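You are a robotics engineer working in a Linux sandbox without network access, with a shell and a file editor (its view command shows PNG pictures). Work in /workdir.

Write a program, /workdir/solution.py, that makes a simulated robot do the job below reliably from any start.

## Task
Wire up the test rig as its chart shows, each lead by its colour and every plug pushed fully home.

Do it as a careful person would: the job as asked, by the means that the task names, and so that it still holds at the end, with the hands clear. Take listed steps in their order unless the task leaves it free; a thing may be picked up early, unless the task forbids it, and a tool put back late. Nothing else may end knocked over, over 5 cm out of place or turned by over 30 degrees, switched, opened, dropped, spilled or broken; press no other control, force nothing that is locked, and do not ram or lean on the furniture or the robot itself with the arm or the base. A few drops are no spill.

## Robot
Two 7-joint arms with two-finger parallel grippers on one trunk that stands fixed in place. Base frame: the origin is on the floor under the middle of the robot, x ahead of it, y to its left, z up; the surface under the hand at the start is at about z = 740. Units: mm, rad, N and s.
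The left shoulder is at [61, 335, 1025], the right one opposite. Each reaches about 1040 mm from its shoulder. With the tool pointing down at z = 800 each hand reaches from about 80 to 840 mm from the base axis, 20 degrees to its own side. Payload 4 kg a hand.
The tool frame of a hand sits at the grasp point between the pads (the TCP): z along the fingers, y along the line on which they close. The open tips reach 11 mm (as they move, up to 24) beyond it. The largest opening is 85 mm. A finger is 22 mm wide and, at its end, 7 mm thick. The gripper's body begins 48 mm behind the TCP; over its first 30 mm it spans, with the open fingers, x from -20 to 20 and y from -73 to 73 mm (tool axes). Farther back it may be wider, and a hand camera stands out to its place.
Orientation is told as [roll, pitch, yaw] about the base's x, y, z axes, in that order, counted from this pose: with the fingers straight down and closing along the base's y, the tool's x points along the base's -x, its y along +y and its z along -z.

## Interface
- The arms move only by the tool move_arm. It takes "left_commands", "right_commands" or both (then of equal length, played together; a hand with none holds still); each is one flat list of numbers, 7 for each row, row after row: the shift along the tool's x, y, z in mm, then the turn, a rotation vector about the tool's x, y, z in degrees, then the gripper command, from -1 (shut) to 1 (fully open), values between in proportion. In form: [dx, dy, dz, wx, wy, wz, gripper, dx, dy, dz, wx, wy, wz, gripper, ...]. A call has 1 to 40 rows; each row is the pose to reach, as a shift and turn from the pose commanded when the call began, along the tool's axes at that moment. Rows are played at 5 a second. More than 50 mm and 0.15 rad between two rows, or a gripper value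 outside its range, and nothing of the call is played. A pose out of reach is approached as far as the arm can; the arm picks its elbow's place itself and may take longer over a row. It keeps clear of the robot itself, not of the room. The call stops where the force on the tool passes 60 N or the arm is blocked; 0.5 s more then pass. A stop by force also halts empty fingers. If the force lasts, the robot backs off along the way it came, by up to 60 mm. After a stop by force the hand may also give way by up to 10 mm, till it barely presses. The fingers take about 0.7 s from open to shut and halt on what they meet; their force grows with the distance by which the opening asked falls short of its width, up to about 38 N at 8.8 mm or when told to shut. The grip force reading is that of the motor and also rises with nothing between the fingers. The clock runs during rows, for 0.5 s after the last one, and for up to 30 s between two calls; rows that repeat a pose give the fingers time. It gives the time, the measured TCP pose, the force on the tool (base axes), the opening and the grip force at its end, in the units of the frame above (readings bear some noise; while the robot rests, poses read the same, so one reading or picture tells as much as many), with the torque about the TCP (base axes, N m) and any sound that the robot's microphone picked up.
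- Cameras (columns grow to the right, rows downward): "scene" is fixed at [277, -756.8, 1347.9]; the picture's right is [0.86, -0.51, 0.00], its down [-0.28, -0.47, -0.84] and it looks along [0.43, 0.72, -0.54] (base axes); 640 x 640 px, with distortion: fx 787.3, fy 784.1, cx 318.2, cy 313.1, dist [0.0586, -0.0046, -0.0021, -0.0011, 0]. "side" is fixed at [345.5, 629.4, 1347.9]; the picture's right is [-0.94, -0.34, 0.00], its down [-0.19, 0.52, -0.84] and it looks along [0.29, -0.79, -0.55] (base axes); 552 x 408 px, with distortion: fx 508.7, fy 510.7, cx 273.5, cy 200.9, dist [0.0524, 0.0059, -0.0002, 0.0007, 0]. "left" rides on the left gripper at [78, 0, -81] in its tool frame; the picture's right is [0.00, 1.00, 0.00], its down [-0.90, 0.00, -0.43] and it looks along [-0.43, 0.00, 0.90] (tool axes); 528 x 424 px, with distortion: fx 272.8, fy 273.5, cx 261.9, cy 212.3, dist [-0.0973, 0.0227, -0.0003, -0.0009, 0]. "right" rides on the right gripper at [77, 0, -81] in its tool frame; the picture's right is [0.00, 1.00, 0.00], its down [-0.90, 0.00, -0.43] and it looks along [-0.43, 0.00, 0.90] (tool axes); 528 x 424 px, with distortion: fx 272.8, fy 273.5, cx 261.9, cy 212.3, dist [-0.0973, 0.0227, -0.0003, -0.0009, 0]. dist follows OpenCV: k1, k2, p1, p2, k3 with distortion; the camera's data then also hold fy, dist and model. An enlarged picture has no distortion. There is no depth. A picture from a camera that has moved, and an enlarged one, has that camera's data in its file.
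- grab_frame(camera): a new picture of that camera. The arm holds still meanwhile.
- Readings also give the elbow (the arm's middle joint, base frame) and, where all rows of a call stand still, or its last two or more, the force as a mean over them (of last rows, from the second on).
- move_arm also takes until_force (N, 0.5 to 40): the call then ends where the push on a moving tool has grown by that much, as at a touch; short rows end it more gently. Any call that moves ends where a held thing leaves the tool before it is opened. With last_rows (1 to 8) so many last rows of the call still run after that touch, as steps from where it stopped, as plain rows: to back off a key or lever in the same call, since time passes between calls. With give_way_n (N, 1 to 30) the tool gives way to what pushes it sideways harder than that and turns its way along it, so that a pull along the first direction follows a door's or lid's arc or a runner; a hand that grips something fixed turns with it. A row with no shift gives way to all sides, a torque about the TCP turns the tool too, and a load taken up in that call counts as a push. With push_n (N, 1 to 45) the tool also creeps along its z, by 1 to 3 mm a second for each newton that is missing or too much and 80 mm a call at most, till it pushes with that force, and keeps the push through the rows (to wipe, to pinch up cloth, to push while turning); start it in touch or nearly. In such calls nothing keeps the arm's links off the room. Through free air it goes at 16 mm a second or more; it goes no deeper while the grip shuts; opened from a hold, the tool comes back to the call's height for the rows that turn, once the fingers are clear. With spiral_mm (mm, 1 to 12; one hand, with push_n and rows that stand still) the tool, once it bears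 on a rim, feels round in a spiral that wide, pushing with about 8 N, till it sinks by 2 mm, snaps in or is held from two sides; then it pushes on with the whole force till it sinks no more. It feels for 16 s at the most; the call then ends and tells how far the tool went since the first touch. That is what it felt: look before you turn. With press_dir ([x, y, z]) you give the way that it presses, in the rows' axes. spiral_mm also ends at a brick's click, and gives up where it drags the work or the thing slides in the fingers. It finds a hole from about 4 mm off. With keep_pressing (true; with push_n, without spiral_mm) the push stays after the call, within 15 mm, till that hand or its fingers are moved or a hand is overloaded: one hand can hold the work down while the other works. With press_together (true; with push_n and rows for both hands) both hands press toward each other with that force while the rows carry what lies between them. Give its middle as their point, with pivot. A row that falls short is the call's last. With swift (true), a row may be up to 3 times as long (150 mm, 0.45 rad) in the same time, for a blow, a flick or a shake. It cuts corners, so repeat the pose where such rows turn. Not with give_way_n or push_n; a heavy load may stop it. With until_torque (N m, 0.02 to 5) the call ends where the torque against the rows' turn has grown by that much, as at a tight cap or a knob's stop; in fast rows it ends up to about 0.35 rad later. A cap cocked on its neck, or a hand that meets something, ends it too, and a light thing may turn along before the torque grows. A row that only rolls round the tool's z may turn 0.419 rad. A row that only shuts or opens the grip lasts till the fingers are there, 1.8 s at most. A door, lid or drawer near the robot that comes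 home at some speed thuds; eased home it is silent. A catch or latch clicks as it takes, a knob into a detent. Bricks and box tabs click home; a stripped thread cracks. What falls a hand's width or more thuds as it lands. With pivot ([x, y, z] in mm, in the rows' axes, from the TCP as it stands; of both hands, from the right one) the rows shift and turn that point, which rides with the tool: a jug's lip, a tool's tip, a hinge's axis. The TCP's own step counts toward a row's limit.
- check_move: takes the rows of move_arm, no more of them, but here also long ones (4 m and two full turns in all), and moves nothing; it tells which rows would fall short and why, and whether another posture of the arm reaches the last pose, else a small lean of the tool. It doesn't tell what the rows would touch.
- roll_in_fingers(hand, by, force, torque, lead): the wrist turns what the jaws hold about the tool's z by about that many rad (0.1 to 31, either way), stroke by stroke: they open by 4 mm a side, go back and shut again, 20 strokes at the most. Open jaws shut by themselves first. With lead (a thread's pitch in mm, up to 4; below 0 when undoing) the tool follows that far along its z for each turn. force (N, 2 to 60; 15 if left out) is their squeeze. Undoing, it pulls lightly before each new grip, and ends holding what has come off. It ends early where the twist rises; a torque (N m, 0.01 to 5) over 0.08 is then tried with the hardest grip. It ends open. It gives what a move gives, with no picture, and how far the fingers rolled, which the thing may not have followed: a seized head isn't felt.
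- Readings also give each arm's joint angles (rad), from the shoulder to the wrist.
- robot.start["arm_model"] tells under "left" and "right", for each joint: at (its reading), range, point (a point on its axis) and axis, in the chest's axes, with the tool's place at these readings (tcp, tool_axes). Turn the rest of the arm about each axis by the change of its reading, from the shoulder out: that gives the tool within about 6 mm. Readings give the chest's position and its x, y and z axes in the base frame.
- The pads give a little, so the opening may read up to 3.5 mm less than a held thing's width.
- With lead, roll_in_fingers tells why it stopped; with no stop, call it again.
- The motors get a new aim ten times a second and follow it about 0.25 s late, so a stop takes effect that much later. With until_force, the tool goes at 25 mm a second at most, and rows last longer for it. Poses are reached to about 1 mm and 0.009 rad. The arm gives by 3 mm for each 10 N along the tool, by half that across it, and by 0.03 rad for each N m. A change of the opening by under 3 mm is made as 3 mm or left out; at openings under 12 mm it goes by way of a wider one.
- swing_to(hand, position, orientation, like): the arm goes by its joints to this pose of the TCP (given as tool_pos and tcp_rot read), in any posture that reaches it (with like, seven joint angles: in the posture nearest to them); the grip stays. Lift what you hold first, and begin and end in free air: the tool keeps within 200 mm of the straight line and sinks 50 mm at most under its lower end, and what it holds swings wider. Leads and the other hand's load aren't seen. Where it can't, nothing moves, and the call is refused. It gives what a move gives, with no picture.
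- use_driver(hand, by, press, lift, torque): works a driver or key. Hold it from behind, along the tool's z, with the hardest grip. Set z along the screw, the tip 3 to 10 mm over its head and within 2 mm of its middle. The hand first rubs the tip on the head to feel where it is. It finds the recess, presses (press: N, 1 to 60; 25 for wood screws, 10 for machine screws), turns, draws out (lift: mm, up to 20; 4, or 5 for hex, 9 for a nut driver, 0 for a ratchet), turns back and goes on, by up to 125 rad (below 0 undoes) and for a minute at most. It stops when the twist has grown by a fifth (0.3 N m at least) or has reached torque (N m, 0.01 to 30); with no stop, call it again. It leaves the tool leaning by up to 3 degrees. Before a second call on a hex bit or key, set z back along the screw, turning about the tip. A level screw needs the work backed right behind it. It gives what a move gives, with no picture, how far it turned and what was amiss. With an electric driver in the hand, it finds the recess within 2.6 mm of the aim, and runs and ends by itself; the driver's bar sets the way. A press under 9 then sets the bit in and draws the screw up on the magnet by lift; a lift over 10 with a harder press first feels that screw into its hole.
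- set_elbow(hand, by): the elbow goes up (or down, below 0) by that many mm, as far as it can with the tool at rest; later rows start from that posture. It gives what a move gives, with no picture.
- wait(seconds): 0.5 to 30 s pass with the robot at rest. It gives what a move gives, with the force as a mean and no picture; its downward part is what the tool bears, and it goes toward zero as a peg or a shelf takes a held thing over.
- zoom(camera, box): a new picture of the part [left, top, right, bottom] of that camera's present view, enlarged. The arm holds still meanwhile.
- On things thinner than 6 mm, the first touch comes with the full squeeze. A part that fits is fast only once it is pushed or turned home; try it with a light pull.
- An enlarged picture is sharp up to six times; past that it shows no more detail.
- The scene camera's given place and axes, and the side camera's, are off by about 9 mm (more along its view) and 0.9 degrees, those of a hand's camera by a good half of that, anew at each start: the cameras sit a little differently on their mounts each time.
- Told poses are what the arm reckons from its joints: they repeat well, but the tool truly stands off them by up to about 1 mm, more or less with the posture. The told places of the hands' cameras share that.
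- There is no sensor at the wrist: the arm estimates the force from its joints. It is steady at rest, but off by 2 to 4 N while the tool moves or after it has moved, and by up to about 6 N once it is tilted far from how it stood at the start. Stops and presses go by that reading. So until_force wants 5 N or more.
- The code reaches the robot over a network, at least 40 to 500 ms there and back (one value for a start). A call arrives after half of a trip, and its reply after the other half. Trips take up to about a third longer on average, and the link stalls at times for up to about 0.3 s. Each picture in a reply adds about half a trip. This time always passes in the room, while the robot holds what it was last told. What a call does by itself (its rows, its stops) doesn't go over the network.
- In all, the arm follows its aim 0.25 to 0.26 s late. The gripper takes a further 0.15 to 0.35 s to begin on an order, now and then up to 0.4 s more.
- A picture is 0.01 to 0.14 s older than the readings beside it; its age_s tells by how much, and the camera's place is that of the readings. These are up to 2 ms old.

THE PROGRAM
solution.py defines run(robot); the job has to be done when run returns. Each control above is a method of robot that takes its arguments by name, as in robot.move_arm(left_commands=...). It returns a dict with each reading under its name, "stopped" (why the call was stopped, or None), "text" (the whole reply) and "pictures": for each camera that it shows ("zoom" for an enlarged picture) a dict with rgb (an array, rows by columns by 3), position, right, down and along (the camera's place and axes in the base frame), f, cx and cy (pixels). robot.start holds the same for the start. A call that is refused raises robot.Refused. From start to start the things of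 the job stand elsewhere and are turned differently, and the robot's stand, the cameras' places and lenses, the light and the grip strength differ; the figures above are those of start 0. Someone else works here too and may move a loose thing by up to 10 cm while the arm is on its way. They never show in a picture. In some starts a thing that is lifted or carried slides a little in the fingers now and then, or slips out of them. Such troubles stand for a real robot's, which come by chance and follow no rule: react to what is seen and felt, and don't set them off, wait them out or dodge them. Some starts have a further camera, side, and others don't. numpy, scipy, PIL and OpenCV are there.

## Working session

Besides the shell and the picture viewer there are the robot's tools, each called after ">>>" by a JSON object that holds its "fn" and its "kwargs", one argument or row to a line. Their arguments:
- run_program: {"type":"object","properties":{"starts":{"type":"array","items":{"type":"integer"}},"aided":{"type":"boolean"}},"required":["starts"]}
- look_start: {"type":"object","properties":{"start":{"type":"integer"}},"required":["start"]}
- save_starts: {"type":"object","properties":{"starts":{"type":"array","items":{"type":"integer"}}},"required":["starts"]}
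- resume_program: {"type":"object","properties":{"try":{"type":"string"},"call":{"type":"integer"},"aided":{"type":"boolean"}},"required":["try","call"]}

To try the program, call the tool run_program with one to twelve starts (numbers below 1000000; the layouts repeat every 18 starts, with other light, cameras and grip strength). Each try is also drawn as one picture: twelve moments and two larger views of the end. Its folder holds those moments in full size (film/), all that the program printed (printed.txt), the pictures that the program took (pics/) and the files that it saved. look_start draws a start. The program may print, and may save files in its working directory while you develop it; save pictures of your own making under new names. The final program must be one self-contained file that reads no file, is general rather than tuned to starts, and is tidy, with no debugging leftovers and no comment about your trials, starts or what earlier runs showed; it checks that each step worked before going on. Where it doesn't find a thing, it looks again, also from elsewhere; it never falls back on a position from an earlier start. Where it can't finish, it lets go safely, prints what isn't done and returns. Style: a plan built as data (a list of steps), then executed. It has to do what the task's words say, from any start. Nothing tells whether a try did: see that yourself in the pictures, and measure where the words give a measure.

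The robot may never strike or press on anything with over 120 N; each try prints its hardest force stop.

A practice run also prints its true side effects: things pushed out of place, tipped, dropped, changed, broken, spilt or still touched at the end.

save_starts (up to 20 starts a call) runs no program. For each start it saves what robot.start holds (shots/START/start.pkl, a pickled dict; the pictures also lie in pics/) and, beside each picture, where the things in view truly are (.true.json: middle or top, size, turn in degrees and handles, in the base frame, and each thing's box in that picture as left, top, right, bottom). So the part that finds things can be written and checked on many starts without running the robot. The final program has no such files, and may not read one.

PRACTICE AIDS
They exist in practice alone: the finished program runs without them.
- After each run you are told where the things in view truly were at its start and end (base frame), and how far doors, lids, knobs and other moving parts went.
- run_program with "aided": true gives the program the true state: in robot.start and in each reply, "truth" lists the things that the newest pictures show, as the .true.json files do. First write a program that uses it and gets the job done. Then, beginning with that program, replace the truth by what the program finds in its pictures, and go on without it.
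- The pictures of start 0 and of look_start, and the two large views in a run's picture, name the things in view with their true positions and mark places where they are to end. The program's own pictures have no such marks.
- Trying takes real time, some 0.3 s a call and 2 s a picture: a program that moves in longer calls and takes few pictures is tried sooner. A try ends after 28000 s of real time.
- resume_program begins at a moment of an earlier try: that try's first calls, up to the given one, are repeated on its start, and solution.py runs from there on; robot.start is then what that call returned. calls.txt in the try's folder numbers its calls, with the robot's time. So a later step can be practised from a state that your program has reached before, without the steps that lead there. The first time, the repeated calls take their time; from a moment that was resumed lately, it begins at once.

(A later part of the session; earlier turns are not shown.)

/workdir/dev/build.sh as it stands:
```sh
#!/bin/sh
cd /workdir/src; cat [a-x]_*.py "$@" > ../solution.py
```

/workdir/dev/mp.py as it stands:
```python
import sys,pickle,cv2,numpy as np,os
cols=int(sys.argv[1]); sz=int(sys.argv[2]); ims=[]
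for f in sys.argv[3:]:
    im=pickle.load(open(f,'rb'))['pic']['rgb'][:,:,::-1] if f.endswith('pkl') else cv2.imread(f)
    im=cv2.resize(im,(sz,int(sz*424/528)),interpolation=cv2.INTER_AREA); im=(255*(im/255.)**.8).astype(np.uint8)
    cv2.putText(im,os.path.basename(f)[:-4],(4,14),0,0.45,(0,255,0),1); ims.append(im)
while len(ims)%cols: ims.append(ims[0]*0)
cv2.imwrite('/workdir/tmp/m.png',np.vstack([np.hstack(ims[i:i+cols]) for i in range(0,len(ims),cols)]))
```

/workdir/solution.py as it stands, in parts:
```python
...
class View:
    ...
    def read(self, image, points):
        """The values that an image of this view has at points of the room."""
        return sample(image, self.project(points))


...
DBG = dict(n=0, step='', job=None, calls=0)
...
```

>>> {"fn": "run_program", "kwargs": {
  "starts": [3015,40001,40022,40043,40064,40085,40107,40128,40149,40170,40192,40213]
}}

```text
start 3015: the program ran to its end; ended at 568 s after 432 calls; force stops 0; side effects: none; picture: runs/051_start3015/film.png
truly, at the start (base frame, mm): blue lead middle [718.0, -366.0, 743.0]; blue plug middle [726.0, -288.0, 745.0], turned -21.0 degrees; blue plug middle [765.0, -303.0, 745.0], turned -21.0 degrees; yellow lead middle [630.0, -346.0, 743.0]; yellow plug middle [629.0, -268.0, 745.0], turned -15.0 degrees; yellow plug middle [670.0, -279.0, 745.0], turned -15.0 degrees; orange lead middle [502.0, -293.0, 743.0]; orange plug middle [497.0, -214.0, 745.0], turned -12.0 degrees; orange plug middle [539.0, -223.0, 745.0], turned -12.0 degrees; green lead middle [737.0, 298.0, 742.0]; green plug middle [735.0, 224.0, 743.0], turned 15.0 degrees; green plug middle [775.0, 234.0, 743.0], turned 15.0 degrees; purple lead middle [513.0, 203.0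, 742.0]; purple plug middle [530.0, 131.0, 743.0], turned 29.0 degrees; purple plug middle [567.0, 151.0, 743.0], turned 29.0 degrees
truly, at the end (base frame, mm): blue lead middle [695.0, -82.0, 880.0]; blue plug middle [693.0, -134.0, 823.0], turned 18.0 degrees; blue plug middle [693.0, -45.0, 793.0], turned 59.0 degrees; yellow lead middle [665.0, -81.0, 880.0]; yellow plug middle [665.0, -134.0, 824.0], turned 7.0 degrees; yellow plug middle [665.0, -45.0, 793.0], turned 59.0 degrees; orange lead middle [640.0, -82.0, 880.0]; orange plug middle [637.0, -134.0, 823.0], turned 4.0 degrees; orange plug middle [637.0, -45.0, 794.0], turned 53.0 degrees; green lead middle [675.0, 90.0, 851.0]; green plug middle [705.0, 123.0, 808.0], turned -90.0 degrees; green plug middle [630.0, 106.0, 778.0], turned -89.0 degrees; purple lead middle [660.0, 57.0, 846.0]; purple plug middle [630.0, 77.0, 778.0], turned -89.0 degrees; purple plug middle [643.0, 9.0, 794.0], turned -91.0 degrees; motor heatsink middle [560.0, 500.0, 749.0], turned -90.0 degrees
done: all leads are plugged in as the chart shows
SETBACKS
  0
HOME [2, 2, 2, 2, 2] lag [0.7 1.2 2.4]

start 40001: the program ran to its end; ended at 571 s after 438 calls; force stops 0; side effects: none; picture: runs/051_start40001/film.png
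truly, at the start (base frame, mm): blue lead middle [850.0, -382.0, 743.0]; blue plug middle [794.0, -328.0, 745.0], turned 31.0 degrees; blue plug middle [830.0, -307.0, 745.0], turned 31.0 degrees; yellow lead middle [506.0, -247.0, 743.0]; yellow plug middle [531.0, -173.0, 745.0], turned -34.0 degrees; yellow plug middle [566.0, -196.0, 745.0], turned -34.0 degrees; orange lead middle [439.0, -256.0, 743.0]; orange plug middle [435.0, -178.0, 745.0], turned -13.0 degrees; orange plug middle [476.0, -187.0, 745.0], turned -13.0 degrees; green lead middle [655.0, 231.0, 743.0]; green plug middle [674.0, 166.0, 743.0], turned 37.0 degrees; green plug middle [704.0, 172.0, 743.0], turned 28.0 degrees; purple lead middle [613.0, 205.0, 743.0]; purple plug middle [591.0, 135.0, 743.0], turned -1.0 degrees; purple plug middle [630.0, 133.0, 744.0], turned -4.0 degrees
truly, at the end (base frame, mm): blue lead middle [694.0, -132.0, 880.0]; blue plug middle [693.0, -184.0, 823.0], turned 9.0 degrees; blue plug middle [693.0, -95.0, 794.0], turned 58.0 degrees; yellow lead middle [666.0, -132.0, 880.0]; yellow plug middle [665.0, -184.0, 824.0], turned 8.0 degrees; yellow plug middle [665.0, -95.0, 793.0], turned 55.0 degrees; orange lead middle [639.0, -132.0, 880.0]; orange plug middle [637.0, -184.0, 824.0], turned 4.0 degrees; orange plug middle [637.0, -95.0, 793.0], turned 53.0 degrees; green lead middle [679.0, 38.0, 848.0]; green plug middle [705.0, 72.0, 808.0], turned -91.0 degrees; green plug middle [630.0, 56.0, 778.0], turned -89.0 degrees; purple lead middle [656.0, 6.0, 849.0]; purple plug middle [630.0, 26.0, 778.0], turned -90.0 degrees; purple plug middle [643.0, -41.0, 794.0], turned -89.0 degrees; motor heatsink middle [560.0, 450.0, 749.0], turned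 -90.0 degrees
done: all leads are plugged in as the chart shows
SETBACKS
  1
  347s pickup: the green lead is in the way of the purple one
HOME [2, 2, 2, 2, 2] lag [0.8 1.3 2.9]

start 40022: the program ran to its end; ended at 542 s after 469 calls; force stops 0; side effects: none; picture: runs/051_start40022/film.png
truly, at the start (base frame, mm): blue lead middle [773.0, -252.0, 743.0]; blue plug middle [776.0, -174.0, 745.0], turned -17.0 degrees; blue plug middle [816.0, -187.0, 745.0], turned -17.0 degrees; yellow lead middle [585.0, -266.0, 743.0]; yellow plug middle [567.0, -190.0, 745.0], turned -2.0 degrees; yellow plug middle [609.0, -192.0, 745.0], turned -2.0 degrees; orange lead middle [432.0, -184.0, 743.0]; orange plug middle [430.0, -106.0, 745.0], turned -14.0 degrees; orange plug middle [471.0, -116.0, 745.0], turned -14.0 degrees; green lead middle [653.0, 335.0, 742.0]; green plug middle [632.0, 264.0, 743.0], turned 0.0 degrees; green plug middle [674.0, 265.0, 743.0], turned 0.0 degrees; purple lead middle [464.0, 287.0, 742.0]; purple plug middle [429.0, 222.0, 743.0], turned -12.0 degrees; purple plug middle [470.0, 213.0, 743.0], turned -12.0 degrees
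truly, at the end (base frame, mm): blue lead middle [644.0, -32.0, 880.0]; blue plug middle [643.0, -84.0, 824.0], turned 24.0 degrees; blue plug middle [643.0, 5.0, 794.0], turned 66.0 degrees; yellow lead middle [617.0, -32.0, 880.0]; yellow plug middle [615.0, -84.0, 824.0], turned 16.0 degrees; yellow plug middle [615.0, 5.0, 793.0], turned 56.0 degrees; orange lead middle [590.0, -32.0, 880.0]; orange plug middle [587.0, -84.0, 823.0], turned 14.0 degrees; orange plug middle [587.0, 5.0, 794.0], turned 53.0 degrees; green lead middle [628.0, 138.0, 849.0]; green plug middle [655.0, 172.0, 808.0], turned -91.0 degrees; green plug middle [580.0, 156.0, 778.0], turned -90.0 degrees; purple lead middle [613.0, 107.0, 843.0]; purple plug middle [580.0, 126.0, 778.0], turned -91.0 degrees; purple plug middle [593.0, 59.0, 794.0], turned -89.0 degrees; motor heatsink middle [510.0, 550.0, 749.0], turned -90.0 degrees
done: all leads are plugged in as the chart shows
SETBACKS
  0
HOME [2, 2, 2, 2, 2] lag [0.8 1.2 2.5]

start 40043: the program ran to its end; ended at 503 s after 450 calls; force stops 0; side effects: none; picture: runs/051_start40043/film.png
truly, at the start (base frame, mm): blue lead middle [857.0, -343.0, 743.0]; blue plug middle [800.0, -290.0, 745.0], turned 32.0 degrees; blue plug middle [835.0, -268.0, 745.0], turned 32.0 degrees; yellow lead middle [734.0, -408.0, 743.0]; yellow plug middle [704.0, -336.0, 745.0], turned 7.0 degrees; yellow plug middle [745.0, -331.0, 745.0], turned 8.0 degrees; orange lead middle [512.0, -333.0, 743.0]; orange plug middle [483.0, -260.0, 745.0], turned 6.0 degrees; orange plug middle [524.0, -256.0, 745.0], turned 6.0 degrees; green lead middle [749.0, 248.0, 742.0]; green plug middle [743.0, 174.0, 743.0],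 turned 12.0 degrees; green plug middle [784.0, 183.0, 743.0], turned 12.0 degrees; purple lead middle [596.0, 192.0, 742.0]; purple plug middle [622.0, 123.0, 743.0], turned 36.0 degrees; purple plug middle [655.0, 147.0, 743.0], turned 36.0 degrees; motor heatsink middle [610.0, 450.0, 749.0], turned -90.0 degrees
truly, at the end (base frame, mm): blue lead middle [743.0, -131.0, 880.0]; blue plug middle [743.0, -184.0, 823.0], turned 16.0 degrees; blue plug middle [743.0, -94.0, 794.0], turned 55.0 degrees; yellow lead middle [715.0, -131.0, 880.0]; yellow plug middle [715.0, -184.0, 824.0], turned 9.0 degrees; yellow plug middle [715.0, -95.0, 793.0], turned 51.0 degrees; orange lead middle [688.0, -131.0, 880.0]; orange plug middle [687.0, -184.0, 824.0], turned 8.0 degrees; orange plug middle [687.0, -95.0, 794.0], turned 55.0 degrees; green lead middle [725.0, 40.0, 852.0]; green plug middle [755.0, 72.0, 808.0], turned -89.0 degrees; green plug middle [680.0, 56.0, 778.0], turned -89.0 degrees; purple lead middle [710.0, 7.0, 846.0]; purple plug middle [680.0, 26.0, 778.0], turned -89.0 degrees; purple plug middle [693.0, -41.0, 794.0], turned -91.0 degrees; motor heatsink middle [610.0, 450.0, 749.0], turned -90.0 degrees
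done: all leads are plugged in as the chart shows
SETBACKS
  0
HOME [2, 2, 2, 2, 2] lag [0.8 1.3 2.4]

start 40064: the program ran to its end; ended at 587 s after 431 calls; force stops 0; side effects: none; picture: runs/051_start40064/film.png
truly, at the start (base frame, mm): blue lead middle [743.0, -455.0, 743.0]; blue plug middle [713.0, -383.0, 745.0], turned 7.0 degrees; blue plug middle [755.0, -378.0, 745.0], turned 7.0 degrees; yellow lead middle [617.0, -448.0, 743.0]; yellow plug middle [614.0, -370.0, 745.0], turned -14.0 degrees; yellow plug middle [655.0, -380.0, 745.0], turned -14.0 degrees; orange lead middle [440.0, -334.0, 743.0]; orange plug middle [396.0, -269.0, 745.0], turned 18.0 degrees; orange plug middle [436.0, -255.0, 745.0], turned 18.0 degrees; green lead middle [735.0, 127.0, 742.0]; green plug middle [679.0, 79.0, 743.0], turned -32.0 degrees; green plug middle [715.0, 56.0, 743.0], turned -32.0 degrees; purple lead middle [445.0, 74.0, 742.0]; purple plug middle [461.0, 1.0, 743.0], turned 28.0 degrees; purple plug middle [498.0, 21.0, 743.0], turned 28.0 degrees
truly, at the end (base frame, mm): blue lead middle [645.0, -181.0, 880.0]; blue plug middle [643.0, -234.0, 824.0], turned 16.0 degrees; blue plug middle [643.0, -145.0, 794.0], turned 59.0 degrees; yellow lead middle [617.0, -181.0, 880.0]; yellow plug middle [615.0, -234.0, 824.0], turned 16.0 degrees; yellow plug middle [615.0, -145.0, 793.0], turned 59.0 degrees; orange lead middle [590.0, -181.0, 880.0]; orange plug middle [587.0, -234.0, 823.0], turned 5.0 degrees; orange plug middle [587.0, -145.0, 794.0], turned 52.0 degrees; green lead middle [625.0, -9.0, 851.0]; green plug middle [655.0, 22.0, 808.0], turned -90.0 degrees; green plug middle [580.0, 6.0, 778.0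], turned -88.0 degrees; purple lead middle [611.0, -43.0, 846.0]; purple plug middle [580.0, -24.0, 778.0], turned -89.0 degrees; purple plug middle [593.0, -91.0, 794.0], turned -90.0 degrees; motor heatsink middle [510.0, 400.0, 749.0], turned -90.0 degrees
done: all leads are plugged in as the chart shows
SETBACKS
  0
HOME [2, 2, 2, 2, 2] lag [0.7 1.2 3.9]

start 40085: the program ran to its end; ended at 522 s after 452 calls; force stops 0; side effects: none; picture: runs/051_start40085/film.png
truly, at the start (base frame, mm): blue lead middle [720.0, -294.0, 743.0]; blue plug middle [693.0, -221.0, 745.0], turned 5.0 degrees; blue plug middle [735.0, -217.0, 745.0], turned 5.0 degrees; yellow lead middle [579.0, -260.0, 743.0]; yellow plug middle [588.0, -183.0, 745.0], turned -23.0 degrees; yellow plug middle [627.0, -199.0, 745.0], turned -22.0 degrees; orange lead middle [417.0, -235.0, 743.0]; orange plug middle [443.0, -161.0, 745.0], turned -35.0 degrees; orange plug middle [478.0, -185.0, 745.0], turned -35.0 degrees; green lead middle [637.0, 304.0, 742.0]; green plug middle [614.0, 233.0, 743.0], turned -1.0 degrees; green plug middle [656.0, 232.0, 743.0], turned -1.0 degrees; purple lead middle [512.0, 327.0, 742.0]; purple plug middle [510.0, 253.0, 743.0], turned 14.0 degrees; purple plug middle [551.0, 263.0, 743.0], turned 14.0 degrees; wiring chart middle [870.0, 88.0, 873.0], turned -85.0 degrees
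truly, at the end (base frame, mm): blue lead middle [644.0, -32.0, 880.0]; blue plug middle [643.0, -84.0, 823.0], turned 18.0 degrees; blue plug middle [643.0, 5.0, 793.0], turned 60.0 degrees; yellow lead middle [616.0, -31.0, 880.0]; yellow plug middle [615.0, -84.0, 824.0], turned 16.0 degrees; yellow plug middle [615.0, 5.0, 793.0], turned 57.0 degrees; orange lead middle [587.0, -32.0, 880.0]; orange plug middle [587.0, -84.0, 823.0], turned 6.0 degrees; orange plug middle [587.0, 5.0, 794.0], turned 56.0 degrees; green lead middle [628.0, 140.0, 850.0]; green plug middle [655.0, 172.0, 808.0], turned -90.0 degrees; green plug middle [580.0, 156.0, 778.0], turned -88.0 degrees; purple lead middle [612.0, 107.0, 844.0]; purple plug middle [580.0, 126.0, 778.0], turned -90.0 degrees; purple plug middle [593.0, 59.0, 794.0], turned -90.0 degrees; motor heatsink middle [510.0, 550.0, 749.0], turned -90.0 degrees
done: all leads are plugged in as the chart shows
SETBACKS
  1
  259s pluginR: a plug of the orange lead has slipped from the fingers
HOME [2, 2, 2, 2, 2] lag [0.8 1.3 5. ]

start 40107: the program ran to its end; ended at 534 s after 421 calls; force stops 0; side effects: none; picture: runs/051_start40107/film.png
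truly, at the start (base frame, mm): blue lead middle [786.0, -311.0, 743.0]; blue plug middle [809.0, -236.0, 745.0], turned -33.0 degrees; blue plug middle [844.0, -259.0, 745.0], turned -33.0 degrees; yellow lead middle [690.0, -301.0, 743.0]; yellow plug middle [662.0, -228.0, 745.0], turned 5.0 degrees; yellow plug middle [704.0, -224.0, 745.0], turned 5.0 degrees; orange lead middle [567.0, -316.0, 743.0]; orange plug middle [542.0, -241.0, 745.0], turned 3.0 degrees; orange plug middle [584.0, -239.0, 745.0], turned 3.0 degrees; green lead middle [688.0, 296.0, 742.0]; green plug middle [694.0, 222.0, 743.0], turned 22.0 degrees; green plug middle [733.0, 237.0, 743.0], turned 22.0 degrees; purple lead middle [564.0, 303.0, 742.0]; purple plug middle [548.0, 231.0, 743.0], turned 4.0 degrees; purple plug middle [590.0, 234.0, 743.0], turned 4.0 degrees
truly, at the end (base frame, mm): blue lead middle [695.0, -82.0, 880.0]; blue plug middle [693.0, -134.0, 823.0], turned 17.0 degrees; blue plug middle [693.0, -45.0, 793.0], turned 50.0 degrees; yellow lead middle [666.0, -82.0, 880.0]; yellow plug middle [665.0, -134.0, 824.0], turned 9.0 degrees; yellow plug middle [665.0, -45.0, 793.0], turned 57.0 degrees; orange lead middle [638.0, -81.0, 880.0]; orange plug middle [637.0, -134.0, 824.0], turned 7.0 degrees; orange plug middle [637.0, -45.0, 793.0], turned 59.0 degrees; green lead middle [676.0, 91.0, 851.0]; green plug middle [705.0, 122.0, 808.0], turned -90.0 degrees; green plug middle [630.0, 106.0, 778.0], turned -89.0 degrees; purple lead middle [660.0, 57.0, 846.0]; purple plug middle [630.0, 76.0, 778.0], turned -90.0 degrees; purple plug middle [643.0, 9.0, 794.0], turned -90.0 degrees; motor heatsink middle [560.0, 500.0, 749.0], turned -90.0 degrees
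done: all leads are plugged in as the chart shows
SETBACKS
  0
HOME [2, 2, 2, 2, 2] lag [0.8 1.4 3.4]

start 40128: the program ran to its end; ended at 494 s after 436 calls; force stops 0; side effects: none; picture: runs/051_start40128/film.png
truly, at the start (base frame, mm): blue lead middle [769.0, -263.0, 743.0]; blue plug middle [757.0, -186.0, 745.0], turned -6.0 degrees; blue plug middle [799.0, -191.0, 745.0], turned -6.0 degrees; yellow lead middle [628.0, -254.0, 743.0]; yellow plug middle [640.0, -177.0, 745.0], turned -24.0 degrees; yellow plug middle [679.0, -194.0, 745.0], turned -24.0 degrees; orange lead middle [564.0, -244.0, 743.0]; orange plug middle [560.0, -165.0, 745.0], turned -12.0 degrees; orange plug middle [601.0, -174.0, 745.0], turned -12.0 degrees; green lead middle [695.0, 313.0, 742.0]; green plug middle [691.0, 239.0, 743.0], turned 13.0 degrees; green plug middle [732.0, 249.0, 743.0], turned 13.0 degrees; purple lead middle [527.0, 262.0, 742.0]; purple plug middle [514.0, 189.0, 743.0], turned 6.0 degrees; purple plug middle [556.0, 193.0, 743.0], turned 6.0 degrees; wiring chart middle [896.0, 117.0, 873.0], turned -101.0 degrees
truly, at the end (base frame, mm): blue lead middle [695.0, -31.0, 880.0]; blue plug middle [693.0, -83.0, 824.0], turned 16.0 degrees; blue plug middle [693.0, 5.0, 793.0], turned 59.0 degrees; yellow lead middle [666.0, -31.0, 880.0]; yellow plug middle [665.0, -84.0, 824.0], turned 16.0 degrees; yellow plug middle [665.0, 5.0, 793.0], turned 58.0 degrees; orange lead middle [638.0, -32.0, 880.0]; orange plug middle [637.0, -84.0, 824.0], turned 18.0 degrees; orange plug middle [637.0, 5.0, 794.0], turned 60.0 degrees; green lead middle [675.0, 139.0, 850.0]; green plug middle [705.0, 172.0, 808.0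], turned -90.0 degrees; green plug middle [630.0, 156.0, 778.0], turned -90.0 degrees; purple lead middle [661.0, 107.0, 845.0]; purple plug middle [630.0, 126.0, 778.0], turned -90.0 degrees; purple plug middle [643.0, 59.0, 794.0], turned -91.0 degrees; car wheel middle [740.0, 521.0, 774.0], turned -90.0 degrees
done: all leads are plugged in as the chart shows
SETBACKS
  1
  466s pluginL: the green plug does not stay over servo IN
HOME [2, 2, 2, 2, 2] lag [0.8 1.3 1.9]

start 40149: the program ran to its end; ended at 582 s after 481 calls; force stops 0; side effects: none; picture: runs/051_start40149/film.png
truly, at the start (base frame, mm): blue lead middle [718.0, -366.0, 743.0]; blue plug middle [726.0, -288.0, 745.0], turned -21.0 degrees; blue plug middle [765.0, -303.0, 745.0], turned -21.0 degrees; yellow lead middle [630.0, -346.0, 743.0]; yellow plug middle [629.0, -268.0, 745.0], turned -15.0 degrees; yellow plug middle [670.0, -279.0, 745.0], turned -15.0 degrees; orange lead middle [502.0, -293.0, 743.0]; orange plug middle [497.0, -214.0, 745.0], turned -12.0 degrees; orange plug middle [539.0, -223.0, 745.0], turned -12.0 degrees; green lead middle [737.0, 298.0, 742.0]; green plug middle [735.0, 224.0, 743.0], turned 15.0 degrees; green plug middle [775.0, 234.0, 743.0], turned 15.0 degrees; purple lead middle [513.0, 203.0, 742.0]; purple plug middle [530.0, 131.0, 743.0], turned 29.0 degrees; purple plug middle [567.0, 151.0, 743.0], turned 29.0 degrees; motor heatsink middle [560.0, 500.0, 749.0], turned -90.0 degrees
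truly, at the end (base frame, mm): blue lead middle [694.0, -81.0, 880.0]; blue plug middle [693.0, -134.0, 824.0], turned 18.0 degrees; blue plug middle [693.0, -45.0, 794.0], turned 57.0 degrees; yellow lead middle [666.0, -81.0, 880.0]; yellow plug middle [665.0, -134.0, 823.0], turned 15.0 degrees; yellow plug middle [665.0, -45.0, 793.0], turned 59.0 degrees; orange lead middle [639.0, -81.0, 880.0]; orange plug middle [637.0, -134.0, 824.0], turned 3.0 degrees; orange plug middle [637.0, -45.0, 793.0], turned 53.0 degrees; green lead middle [677.0, 91.0, 850.0]; green plug middle [705.0, 122.0, 808.0], turned -90.0 degrees; green plug middle [630.0, 106.0, 778.0], turned -90.0 degrees; purple lead middle [662.0, 57.0, 845.0]; purple plug middle [630.0, 77.0, 778.0], turned -90.0 degrees; purple plug middle [643.0, 9.0, 794.0], turned -90.0 degrees; motor heatsink middle [560.0, 500.0, 749.0], turned -90.0 degrees
done: all leads are plugged in as the chart shows
SETBACKS
  0
HOME [2, 2, 2, 2, 2] lag [0.8 1.2 2.7]

start 40170: the program ran to its end; ended at 559 s after 421 calls; force stops 0; side effects: none; picture: runs/051_start40170/film.png
truly, at the start (base frame, mm): blue lead middle [721.0, -309.0, 743.0]; blue plug middle [679.0, -243.0, 745.0], turned 18.0 degrees; blue plug middle [719.0, -230.0, 745.0], turned 18.0 degrees; yellow lead middle [503.0, -171.0, 743.0]; yellow plug middle [477.0, -97.0, 745.0], turned 4.0 degrees; yellow plug middle [519.0, -94.0, 745.0], turned 4.0 degrees; orange lead middle [502.0, -306.0, 743.0]; orange plug middle [505.0, -229.0, 748.0], turned -18.0 degrees; orange plug middle [547.0, -241.0, 745.0], turned -20.0 degrees; green lead middle [780.0, 302.0, 742.0]; green plug middle [756.0, 232.0, 743.0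], turned -2.0 degrees; green plug middle [798.0, 231.0, 743.0], turned -2.0 degrees; purple lead middle [512.0, 300.0, 742.0]; purple plug middle [499.0, 228.0, 743.0], turned 6.0 degrees; purple plug middle [541.0, 232.0, 743.0], turned 6.0 degrees; wiring chart middle [855.0, -32.0, 873.0], turned -92.0 degrees
truly, at the end (base frame, mm): blue lead middle [644.0, -31.0, 880.0]; blue plug middle [643.0, -84.0, 823.0], turned 19.0 degrees; blue plug middle [643.0, 5.0, 794.0], turned 58.0 degrees; yellow lead middle [615.0, -33.0, 880.0]; yellow plug middle [615.0, -84.0, 824.0], turned 10.0 degrees; yellow plug middle [615.0, 5.0, 794.0], turned 57.0 degrees; orange lead middle [588.0, -32.0, 880.0]; orange plug middle [587.0, -84.0, 824.0], turned 4.0 degrees; orange plug middle [587.0, 5.0, 793.0], turned 55.0 degrees; green lead middle [626.0, 140.0, 851.0]; green plug middle [655.0, 172.0, 808.0], turned -91.0 degrees; green plug middle [580.0, 156.0, 778.0], turned -89.0 degrees; purple lead middle [611.0, 107.0, 845.0]; purple plug middle [580.0, 126.0, 778.0], turned -87.0 degrees; purple plug middle [593.0, 59.0, 794.0], turned -91.0 degrees; car wheel middle [690.0, 521.0, 774.0], turned -90.0 degrees
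done: all leads are plugged in as the chart shows
SETBACKS
  0
HOME [2, 2, 2, 2, 2] lag [0.8 1.4 2. ]

start 40192: the program ran to its end; ended at 534 s after 424 calls; force stops 0; side effects: none; picture: runs/051_start40192/film.png
truly, at the start (base frame, mm): blue lead middle [726.0, -289.0, 743.0]; blue plug middle [676.0, -229.0, 745.0], turned 24.0 degrees; blue plug middle [715.0, -212.0, 745.0], turned 24.0 degrees; yellow lead middle [588.0, -308.0, 743.0]; yellow plug middle [596.0, -230.0, 745.0], turned -22.0 degrees; yellow plug middle [635.0, -246.0, 745.0], turned -22.0 degrees; orange lead middle [552.0, -245.0, 743.0]; orange plug middle [521.0, -178.0, 745.0], turned 17.0 degrees; orange plug middle [561.0, -165.0, 745.0], turned 17.0 degrees; green lead middle [779.0, 229.0, 742.0]; green plug middle [759.0, 158.0, 743.0], turned 1.0 degrees; green plug middle [801.0, 158.0, 743.0], turned 1.0 degrees; purple lead middle [574.0, 367.0, 742.0]; purple plug middle [587.0, 294.0, 743.0], turned 26.0 degrees; purple plug middle [625.0, 312.0, 743.0], turned 26.0 degrees
truly, at the end (base frame, mm): blue lead middle [645.0, -31.0, 880.0]; blue plug middle [643.0, -84.0, 824.0], turned 15.0 degrees; blue plug middle [643.0, 5.0, 793.0], turned 56.0 degrees; yellow lead middle [615.0, -31.0, 880.0]; yellow plug middle [615.0, -84.0, 824.0], turned 16.0 degrees; yellow plug middle [615.0, 5.0, 794.0], turned 56.0 degrees; orange lead middle [579.0, -36.0, 880.0]; orange plug middle [587.0, -84.0, 824.0], turned 20.0 degrees; orange plug middle [587.0, 5.0, 793.0], turned 60.0 degrees; green lead middle [628.0, 139.0, 850.0]; green plug middle [655.0, 172.0, 808.0], turned -90.0 degrees; green plug middle [580.0, 156.0, 778.0], turned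 -90.0 degrees; purple lead middle [613.0, 105.0, 844.0]; purple plug middle [580.0, 126.0, 778.0], turned -90.0 degrees; purple plug middle [593.0, 59.0, 794.0], turned -90.0 degrees; motor heatsink middle [510.0, 550.0, 749.0], turned -90.0 degrees
done: all leads are plugged in as the chart shows
SETBACKS
  0
HOME [2, 2, 2, 2, 2] lag [0.8 1.3 2.6]

start 40213: the program ran to its end; ended at 534 s after 483 calls; force stops 0; side effects: none; picture: runs/051_start40213/film.png
truly, at the start (base frame, mm): blue lead middle [829.0, -322.0, 743.0]; blue plug middle [787.0, -256.0, 745.0], turned 17.0 degrees; blue plug middle [827.0, -243.0, 745.0], turned 17.0 degrees; yellow lead middle [716.0, -294.0, 743.0]; yellow plug middle [689.0, -221.0, 745.0], turned 5.0 degrees; yellow plug middle [731.0, -217.0, 745.0], turned 5.0 degrees; orange lead middle [598.0, -225.0, 743.0]; orange plug middle [572.0, -152.0, 745.0], turned 4.0 degrees; orange plug middle [614.0, -149.0, 745.0], turned 4.0 degrees; green lead middle [720.0, 282.0, 742.0]; green plug middle [723.0, 208.0, 743.0], turned 20.0 degrees; green plug middle [763.0, 222.0, 743.0], turned 20.0 degrees; purple lead middle [526.0, 162.0, 742.0]; purple plug middle [535.0, 88.0, 743.0], turned 23.0 degrees; purple plug middle [574.0, 105.0, 743.0], turned 23.0 degrees; motor heatsink middle [610.0, 500.0, 749.0], turned -90.0 degrees
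truly, at the end (base frame, mm): blue lead middle [745.0, -82.0, 880.0]; blue plug middle [743.0, -134.0, 824.0], turned 16.0 degrees; blue plug middle [743.0, -45.0, 793.0], turned 55.0 degrees; yellow lead middle [717.0, -82.0, 880.0]; yellow plug middle [715.0, -134.0, 823.0], turned 6.0 degrees; yellow plug middle [715.0, -45.0, 793.0], turned 56.0 degrees; orange lead middle [690.0, -83.0, 880.0]; orange plug middle [687.0, -134.0, 823.0], turned 16.0 degrees; orange plug middle [687.0, -45.0, 794.0], turned 57.0 degrees; green lead middle [726.0, 90.0, 851.0]; green plug middle [755.0, 122.0, 808.0], turned -90.0 degrees; green plug middle [680.0, 106.0, 778.0], turned -89.0 degrees; purple lead middle [711.0, 56.0, 845.0]; purple plug middle [680.0, 76.0, 778.0], turned -89.0 degrees; purple plug middle [693.0, 9.0, 794.0], turned -89.0 degrees; motor heatsink middle [610.0, 500.0, 749.0], turned -90.0 degrees
done: all leads are plugged in as the chart shows
SETBACKS
  0
HOME [2, 2, 2, 2, 2] lag [0.8 1.3 2.5]
```

```bash
cd /workdir && grep -n -B22 -A28 "setback" runs/051_start40128/log.txt | cut -c1-230; echo ------; grep -n -B26 -A22 "setback" runs/051_start40085/log.txt | cut -c1-230
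```

```text
219-    held right corner [0.9 1.7 6.3] lean 54.0 agree ['36/60', '63/87'] err None
220-    margins [((0.5, 4), 1235), ((0.48, 4), 1156)]
221-[430 s c349 p82] plug_in green ['right'] w 10.8 10.8
222-    ring left [array([-0.8,  1. ])]
223-    ring right [array([-1.3, -0.9])]
224-    held right corner [-0.4  0.6  6.1] lean 51.9 agree ['34/56', '48/69'] err None
225-      ! c366 ['heard: snap']
226-        tip [ 1.  -0.2 -4.9] rot [ 0.2 -0.5 -0.3] F [ 2.2 -3.2 11.4] cmd [-2.9  0.7 -5.5] 10.8
227-        tip [ 0.6 -0.6 -8.7] rot [-0.2 -0.3  0. ] F [ 1.6 -0.9  2.8] cmd [-3.9  1.2 -6.5] 10.8
228-    pressed True 11
229-    grip right 17.5 -> 18.0 corner [630.2 156.4 779.3]
230-    margins [((0.3, 4), 1036), ((0.25, 6), 1051)]
231-[454 s c370 p85] plug_in green ['left'] w 10.8 18.0
232-    ring left [array([1. , 0.8])]
233-    ring right [array([-0. , -0.8])]
234-    held left corner [ 1.3 -1.1  7.4] lean 64.8 agree ['52/89', '27/63'] err None
235-    ring left [array([1. , 1.1])]
236-    ring right [array([ 0. , -0.8])]
237-    held left corner [ 1.7 -1.1  6.7] lean 52.1 agree ['60/90', '29/59'] err None
238-    ring left [array([1.1, 0.7])]
239-    ring right [array([-0. , -0.8])]
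240-    held left corner [ 1.5 -1.4  7.5] lean 61.5 agree ['60/87', '25/63'] err None
241:setback: the green plug does not stay over servo IN
242-[466 s c381 p91] take_stock  [] w 10.8 18.0
243-    margins [((0.26, 5), 1008), ((0.68, 4), 1131)]
244-[467 s c382 p91] plug_in green ['left'] w 10.8 18.0
245-    ring left [array([1., 1.])]
246-    ring right [array([ 4.1, -0.1])]
247-    held NONE ['64/68', '1/43']
248-    held left corner [ 1.4 -0.7  7.2] lean 61.7 agree ['47/72'] err None
249-      ! c395 ['heard: snap']
250-        tip [-0.5 -0.3 -5.2] rot [ 0.1 -0.2  0. ] F [-8.6  2.1 13.2] cmd [ 3.2  1.2 -6.6] 10.8
251-        tip [ 0.6 -0.2 -9.3] rot [-0.1 -0.   0.3] F [2.7 0.3 1.5] cmd [ 3.1  1.4 -7.2] 10.8
252-    pressed True 9
253-    grip left 17.5 -> 17.7 corner [706.6 170.8 808.2]
254-    margins [((0.29, 5), 1003), ((0.62, 6), 1158)]
255-[485 s c399 p93] inspect  [] w 17.7 18.0
256-    standing left ['pr 1.1', 'pl 0.3', 'gr -0.4', 'gl -0.3']
257-    standing right ['pr -0.2', 'pl 0.4', 'gr -0.3', 'gl 0.2']
258-    standing left ['br -0.0', 'bl -0.2', 'yr -0.0', 'yl 0.1', 'or 0.0', 'ol 0.5']
259-    standing right ['br -0.4', 'bl -0.9', 'yr 0.0', 'yl -0.0', 'or 0.2', 'ol 0.1']
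260-    margins [((0.49, 4), 1134), ((0.53, 4), 1168)]
261-[488 s c404 p97] stand_clear  [] w 17.7 18.0
262-    margins [((0.38, 6), 1221), ((0.38, 6), 1225)]
263-done: all leads are plugged in as the chart shows
------
111-    elbow right 1377.9 -> 1321.0 [-0.2  0.  -0.9] [-0.2  0.8 -1.6  1.8  1.1  1.9  0.6]
112-    margins [((0.32, 6), 1207), ((0.16, 6), 1248)]
113-[226 s c183 p45] take_first orange [] w 24.1 3.5
114-    p46 plugs [(array([ -2.9, -46.7,   8.6]), 'tilt', array([-0.9,  4.6, 56.8]), 'yaw 2', 'err', None), (array([ 0.7, -8.6, -2. ]), 'tilt', array([-3. ,  4.4, 56.8]), 'yaw 2', 'err', None)] true 
115-    choice  tool z [ 53.2 -59.8 -60. ] yaw -45
116-    p47 plugs [(array([-0.5,  0.3,  0.3]), 'tilt', array([-3.3,  5.3, 56.7]), 'yaw 0', 'err', None)] true 
117-    choice  tool z [ 53.6 -60.7 -58.7] yaw -45
118-    grip left 0 -> 10.5 corner [ 549.8   -5.5 1016.2]
119-    grip right 26.0 -> 26.2 corner [ 543.5  -11.1 1142.2]
120-    margins [((0.49, 4), 1122), ((0.4, 6), 1230)]
121-[239 s c192 p47] take_second orange [] w 10.5 26.2
122-    p48 plugs [(array([  3.4,  -0.8, -18.8]), 'tilt', array([-12.5,   3.2,  55.5]), 'yaw 4', 'err', None)] true 
123-    choice  tool z [ 54.1  65.  -53.4] yaw 52
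124-    p49 plugs [(array([-4. ,  0. ,  1.9]), 'tilt', array([-13.6,   4.6,  55.2]), 'yaw -7', 'err', None)] true 
125-    choice  tool z [ 44.1  73.1 -52. ] yaw 62
126-    p50 plugs [(array([-1.5,  0.7,  0.4]), 'tilt', array([-13.1,   8. ,  54.9]), 'yaw 6', 'err', None)] true 
127-    choice  tool z [ 44.4  74.1 -50.3] yaw 62
128-    grip right 0 -> 10.5 corner [521.3 -34.9 942.6]
129-    margins [((0.59, 4), 1147), ((0.21, 4), 1057)]
130-[252 s c201 p50] measure_plugs orange [] w 10.5 10.5
131-    held left corner [-1.  -0.3  8.5] lean 52.9 agree ['53/65', '47/70'] err None
132-    held right corner [-0.8  0.3  8. ] lean 46.1 agree ['57/69', '52/63'] err None
133-    margins [((0.48, 4), 1135), ((0.58, 4), 1194)]
134-[253 s c206 p54] plug_in orange ['right'] w 10.5 10.5
135-    ring left [array([0.6, 0.8])]
136-    ring right [array([-0.2,  0.3])]
137:setback: a plug of the orange lead has slipped from the fingers
138-[259 s c212 p57] take_stock  [] w 10.5 3.5
139-    grip right 36.0 -> 36.4 corner [584.8 -83.2 852.6]
140-    margins [((0.33, 4), 1059), ((0.37, 4), 1104)]
141-[265 s c215 p57] take_second orange [] w 10.5 36.4
142-    p58 plugs [(array([  7.7,   3.1, -25.9]), 'tilt', array([-12.9,   4.4,  55.3]), 'yaw 4', 'err', None)] true 
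143-    choice  tool z [ 44.7  71.4 -53.9] yaw 62
144-    p59 plugs [(array([-6.1,  2.3,  3.1]), 'tilt', array([-12.5,   9.4,  54.8]), 'yaw 5', 'err', None)] true 
145-    choice  tool z [ 45.4  73.4 -50.5] yaw 62
146-    grip right 0 -> 10.5 corner [519.6 -30.2 936.4]
147-    margins [((0.53, 4), 1143), ((0.21, 4), 1037)]
148-[277 s c222 p59] measure_plugs orange [] w 10.5 10.5
149-    held left corner [-1.1 -0.5  8.5] lean 53.3 agree ['53/66', '50/72'] err None
150-    held right corner [-0.6  0.7  8.1] lean 45.9 agree ['54/70', '61/82'] err None
151-    margins [((0.43, 4), 1127), ((0.57, 4), 1177)]
152-[278 s c227 p63] plug_in orange ['right'] w 10.5 10.5
153-    ring left [array([0.4, 0.8])]
154-    ring right [array([-0.1,  0.3])]
155-    held right corner [-0.2  0.3  8.6] lean 46.2 agree ['54/66', '52/62'] err None
156-      ! c247 ['heard: snap']
157-        tip [-0.2 -0.2 -9.1] rot [ 0.3 -0.2  0.4] F [-3.2  3.8 13.7] cmd [ 0.1 -3.3 -6.4] 10.5
158-        tip [ -0.5  -0.3 -13.3] rot [-0.2  0.3  0.3] F [-2.7  1.5  0.2] cmd [ 0.1 -4.5 -7. ] 10.5
159-    pressed True 14
```

```bash
cd /workdir && cat dev/mk.py | head -30; rm -f tmp/k_*.png; python3 dev/mk.py runs/051_start40128/08[6-9]*.pkl runs/051_start40128/09[0-3]*.pkl; ls tmp/k_*; python3 dev/mp.py 4 400 tmp/k_*.png
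```

```text
import sys,pickle,cv2,os
for i,f in enumerate(sys.argv[1:]):
    d=pickle.load(open(f,'rb')); cv2.imwrite('tmp/k_%02d_%s_%s.png'%(i,f.split('/')[1][-4:],os.path.basename(f)[:14]), d['pic']['rgb'][...,::-1])
tmp/k_00_0128_086_green_plug.png
tmp/k_01_0128_087_green_plug.png
tmp/k_02_0128_088_green_plug.png
tmp/k_03_0128_089_green_plug.png
tmp/k_04_0128_090_green_plug.png
tmp/k_05_0128_091_green_plug.png
tmp/k_06_0128_092_green_plug.png
tmp/k_07_0128_093_green_plug.png
```

View /workdir/tmp/m.png

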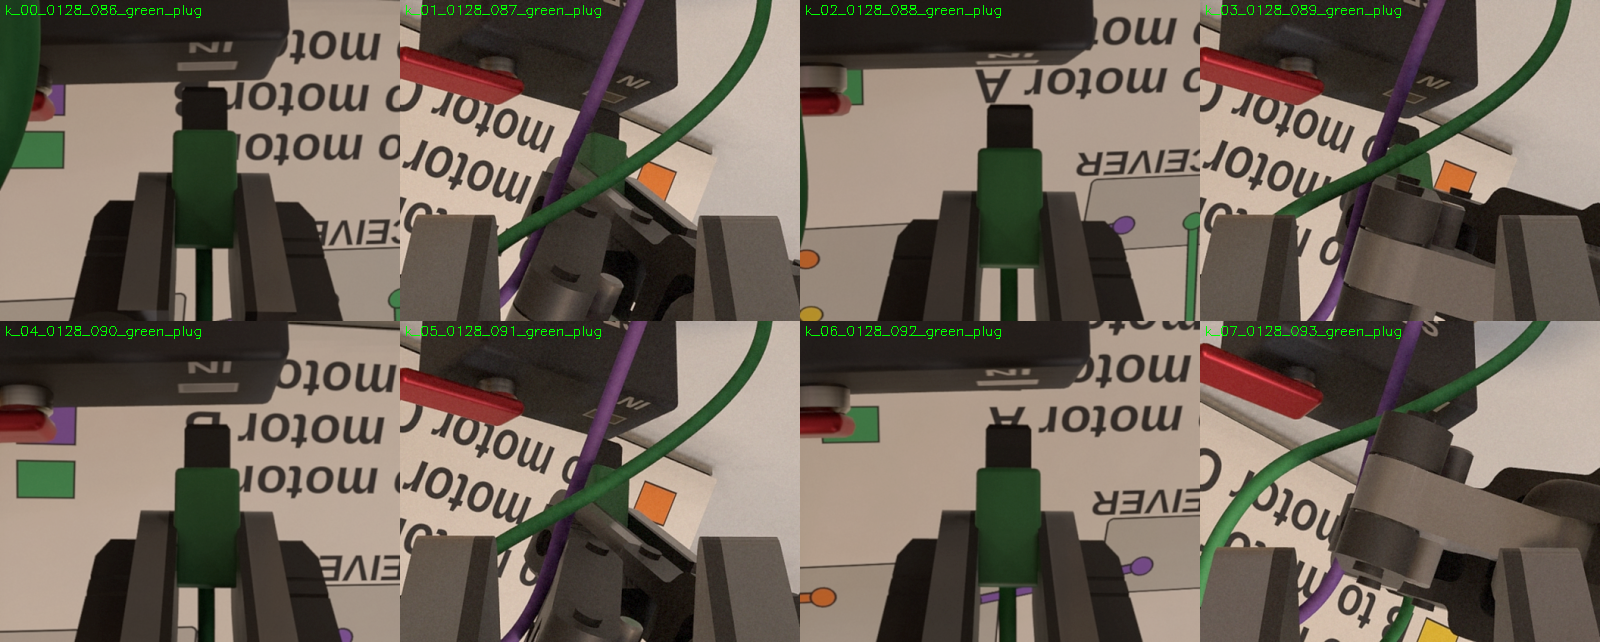

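```bash
cd /workdir && sh dev/build.sh && cp solution.py dev/final_052.py && python3 - <<'E'
import ast,re
s=open('solution.py').read(); t=ast.parse(s)
print(max(map(len,s.splitlines())), len(s.splitlines()))
names=[n.name for n in ast.walk(t) if isinstance(n,(ast.FunctionDef,ast.ClassDef))]
for n in t.body:
    if isinstance(n,ast.Assign):
        names+=[x.id for tg in n.targets for x in ast.walk(tg) if isinstance(x,ast.Name)]
    if isinstance(n,(ast.Import,ast.ImportFrom)):
        names+=[a.asname or a.name for a in n.names]
print('unused:',[n for n in set(names) if len(re.findall(r'\b%s\b'%re.escape(n),s))<2])
print([l for l in s.splitlines() if re.search(r'open\(|pickle|truth|DBG|TODO|imwrite|\.save',l)])
E
python3 -c "print([s%18 for s in [51012,51103,51194,51285,51376,51467,51558,51649,51740,51831,51922,52013]])"
```

```text
122 1860
unused: []
[]
[0, 1, 2, 3, 4, 5, 6, 7, 8, 9, 10, 11]
```

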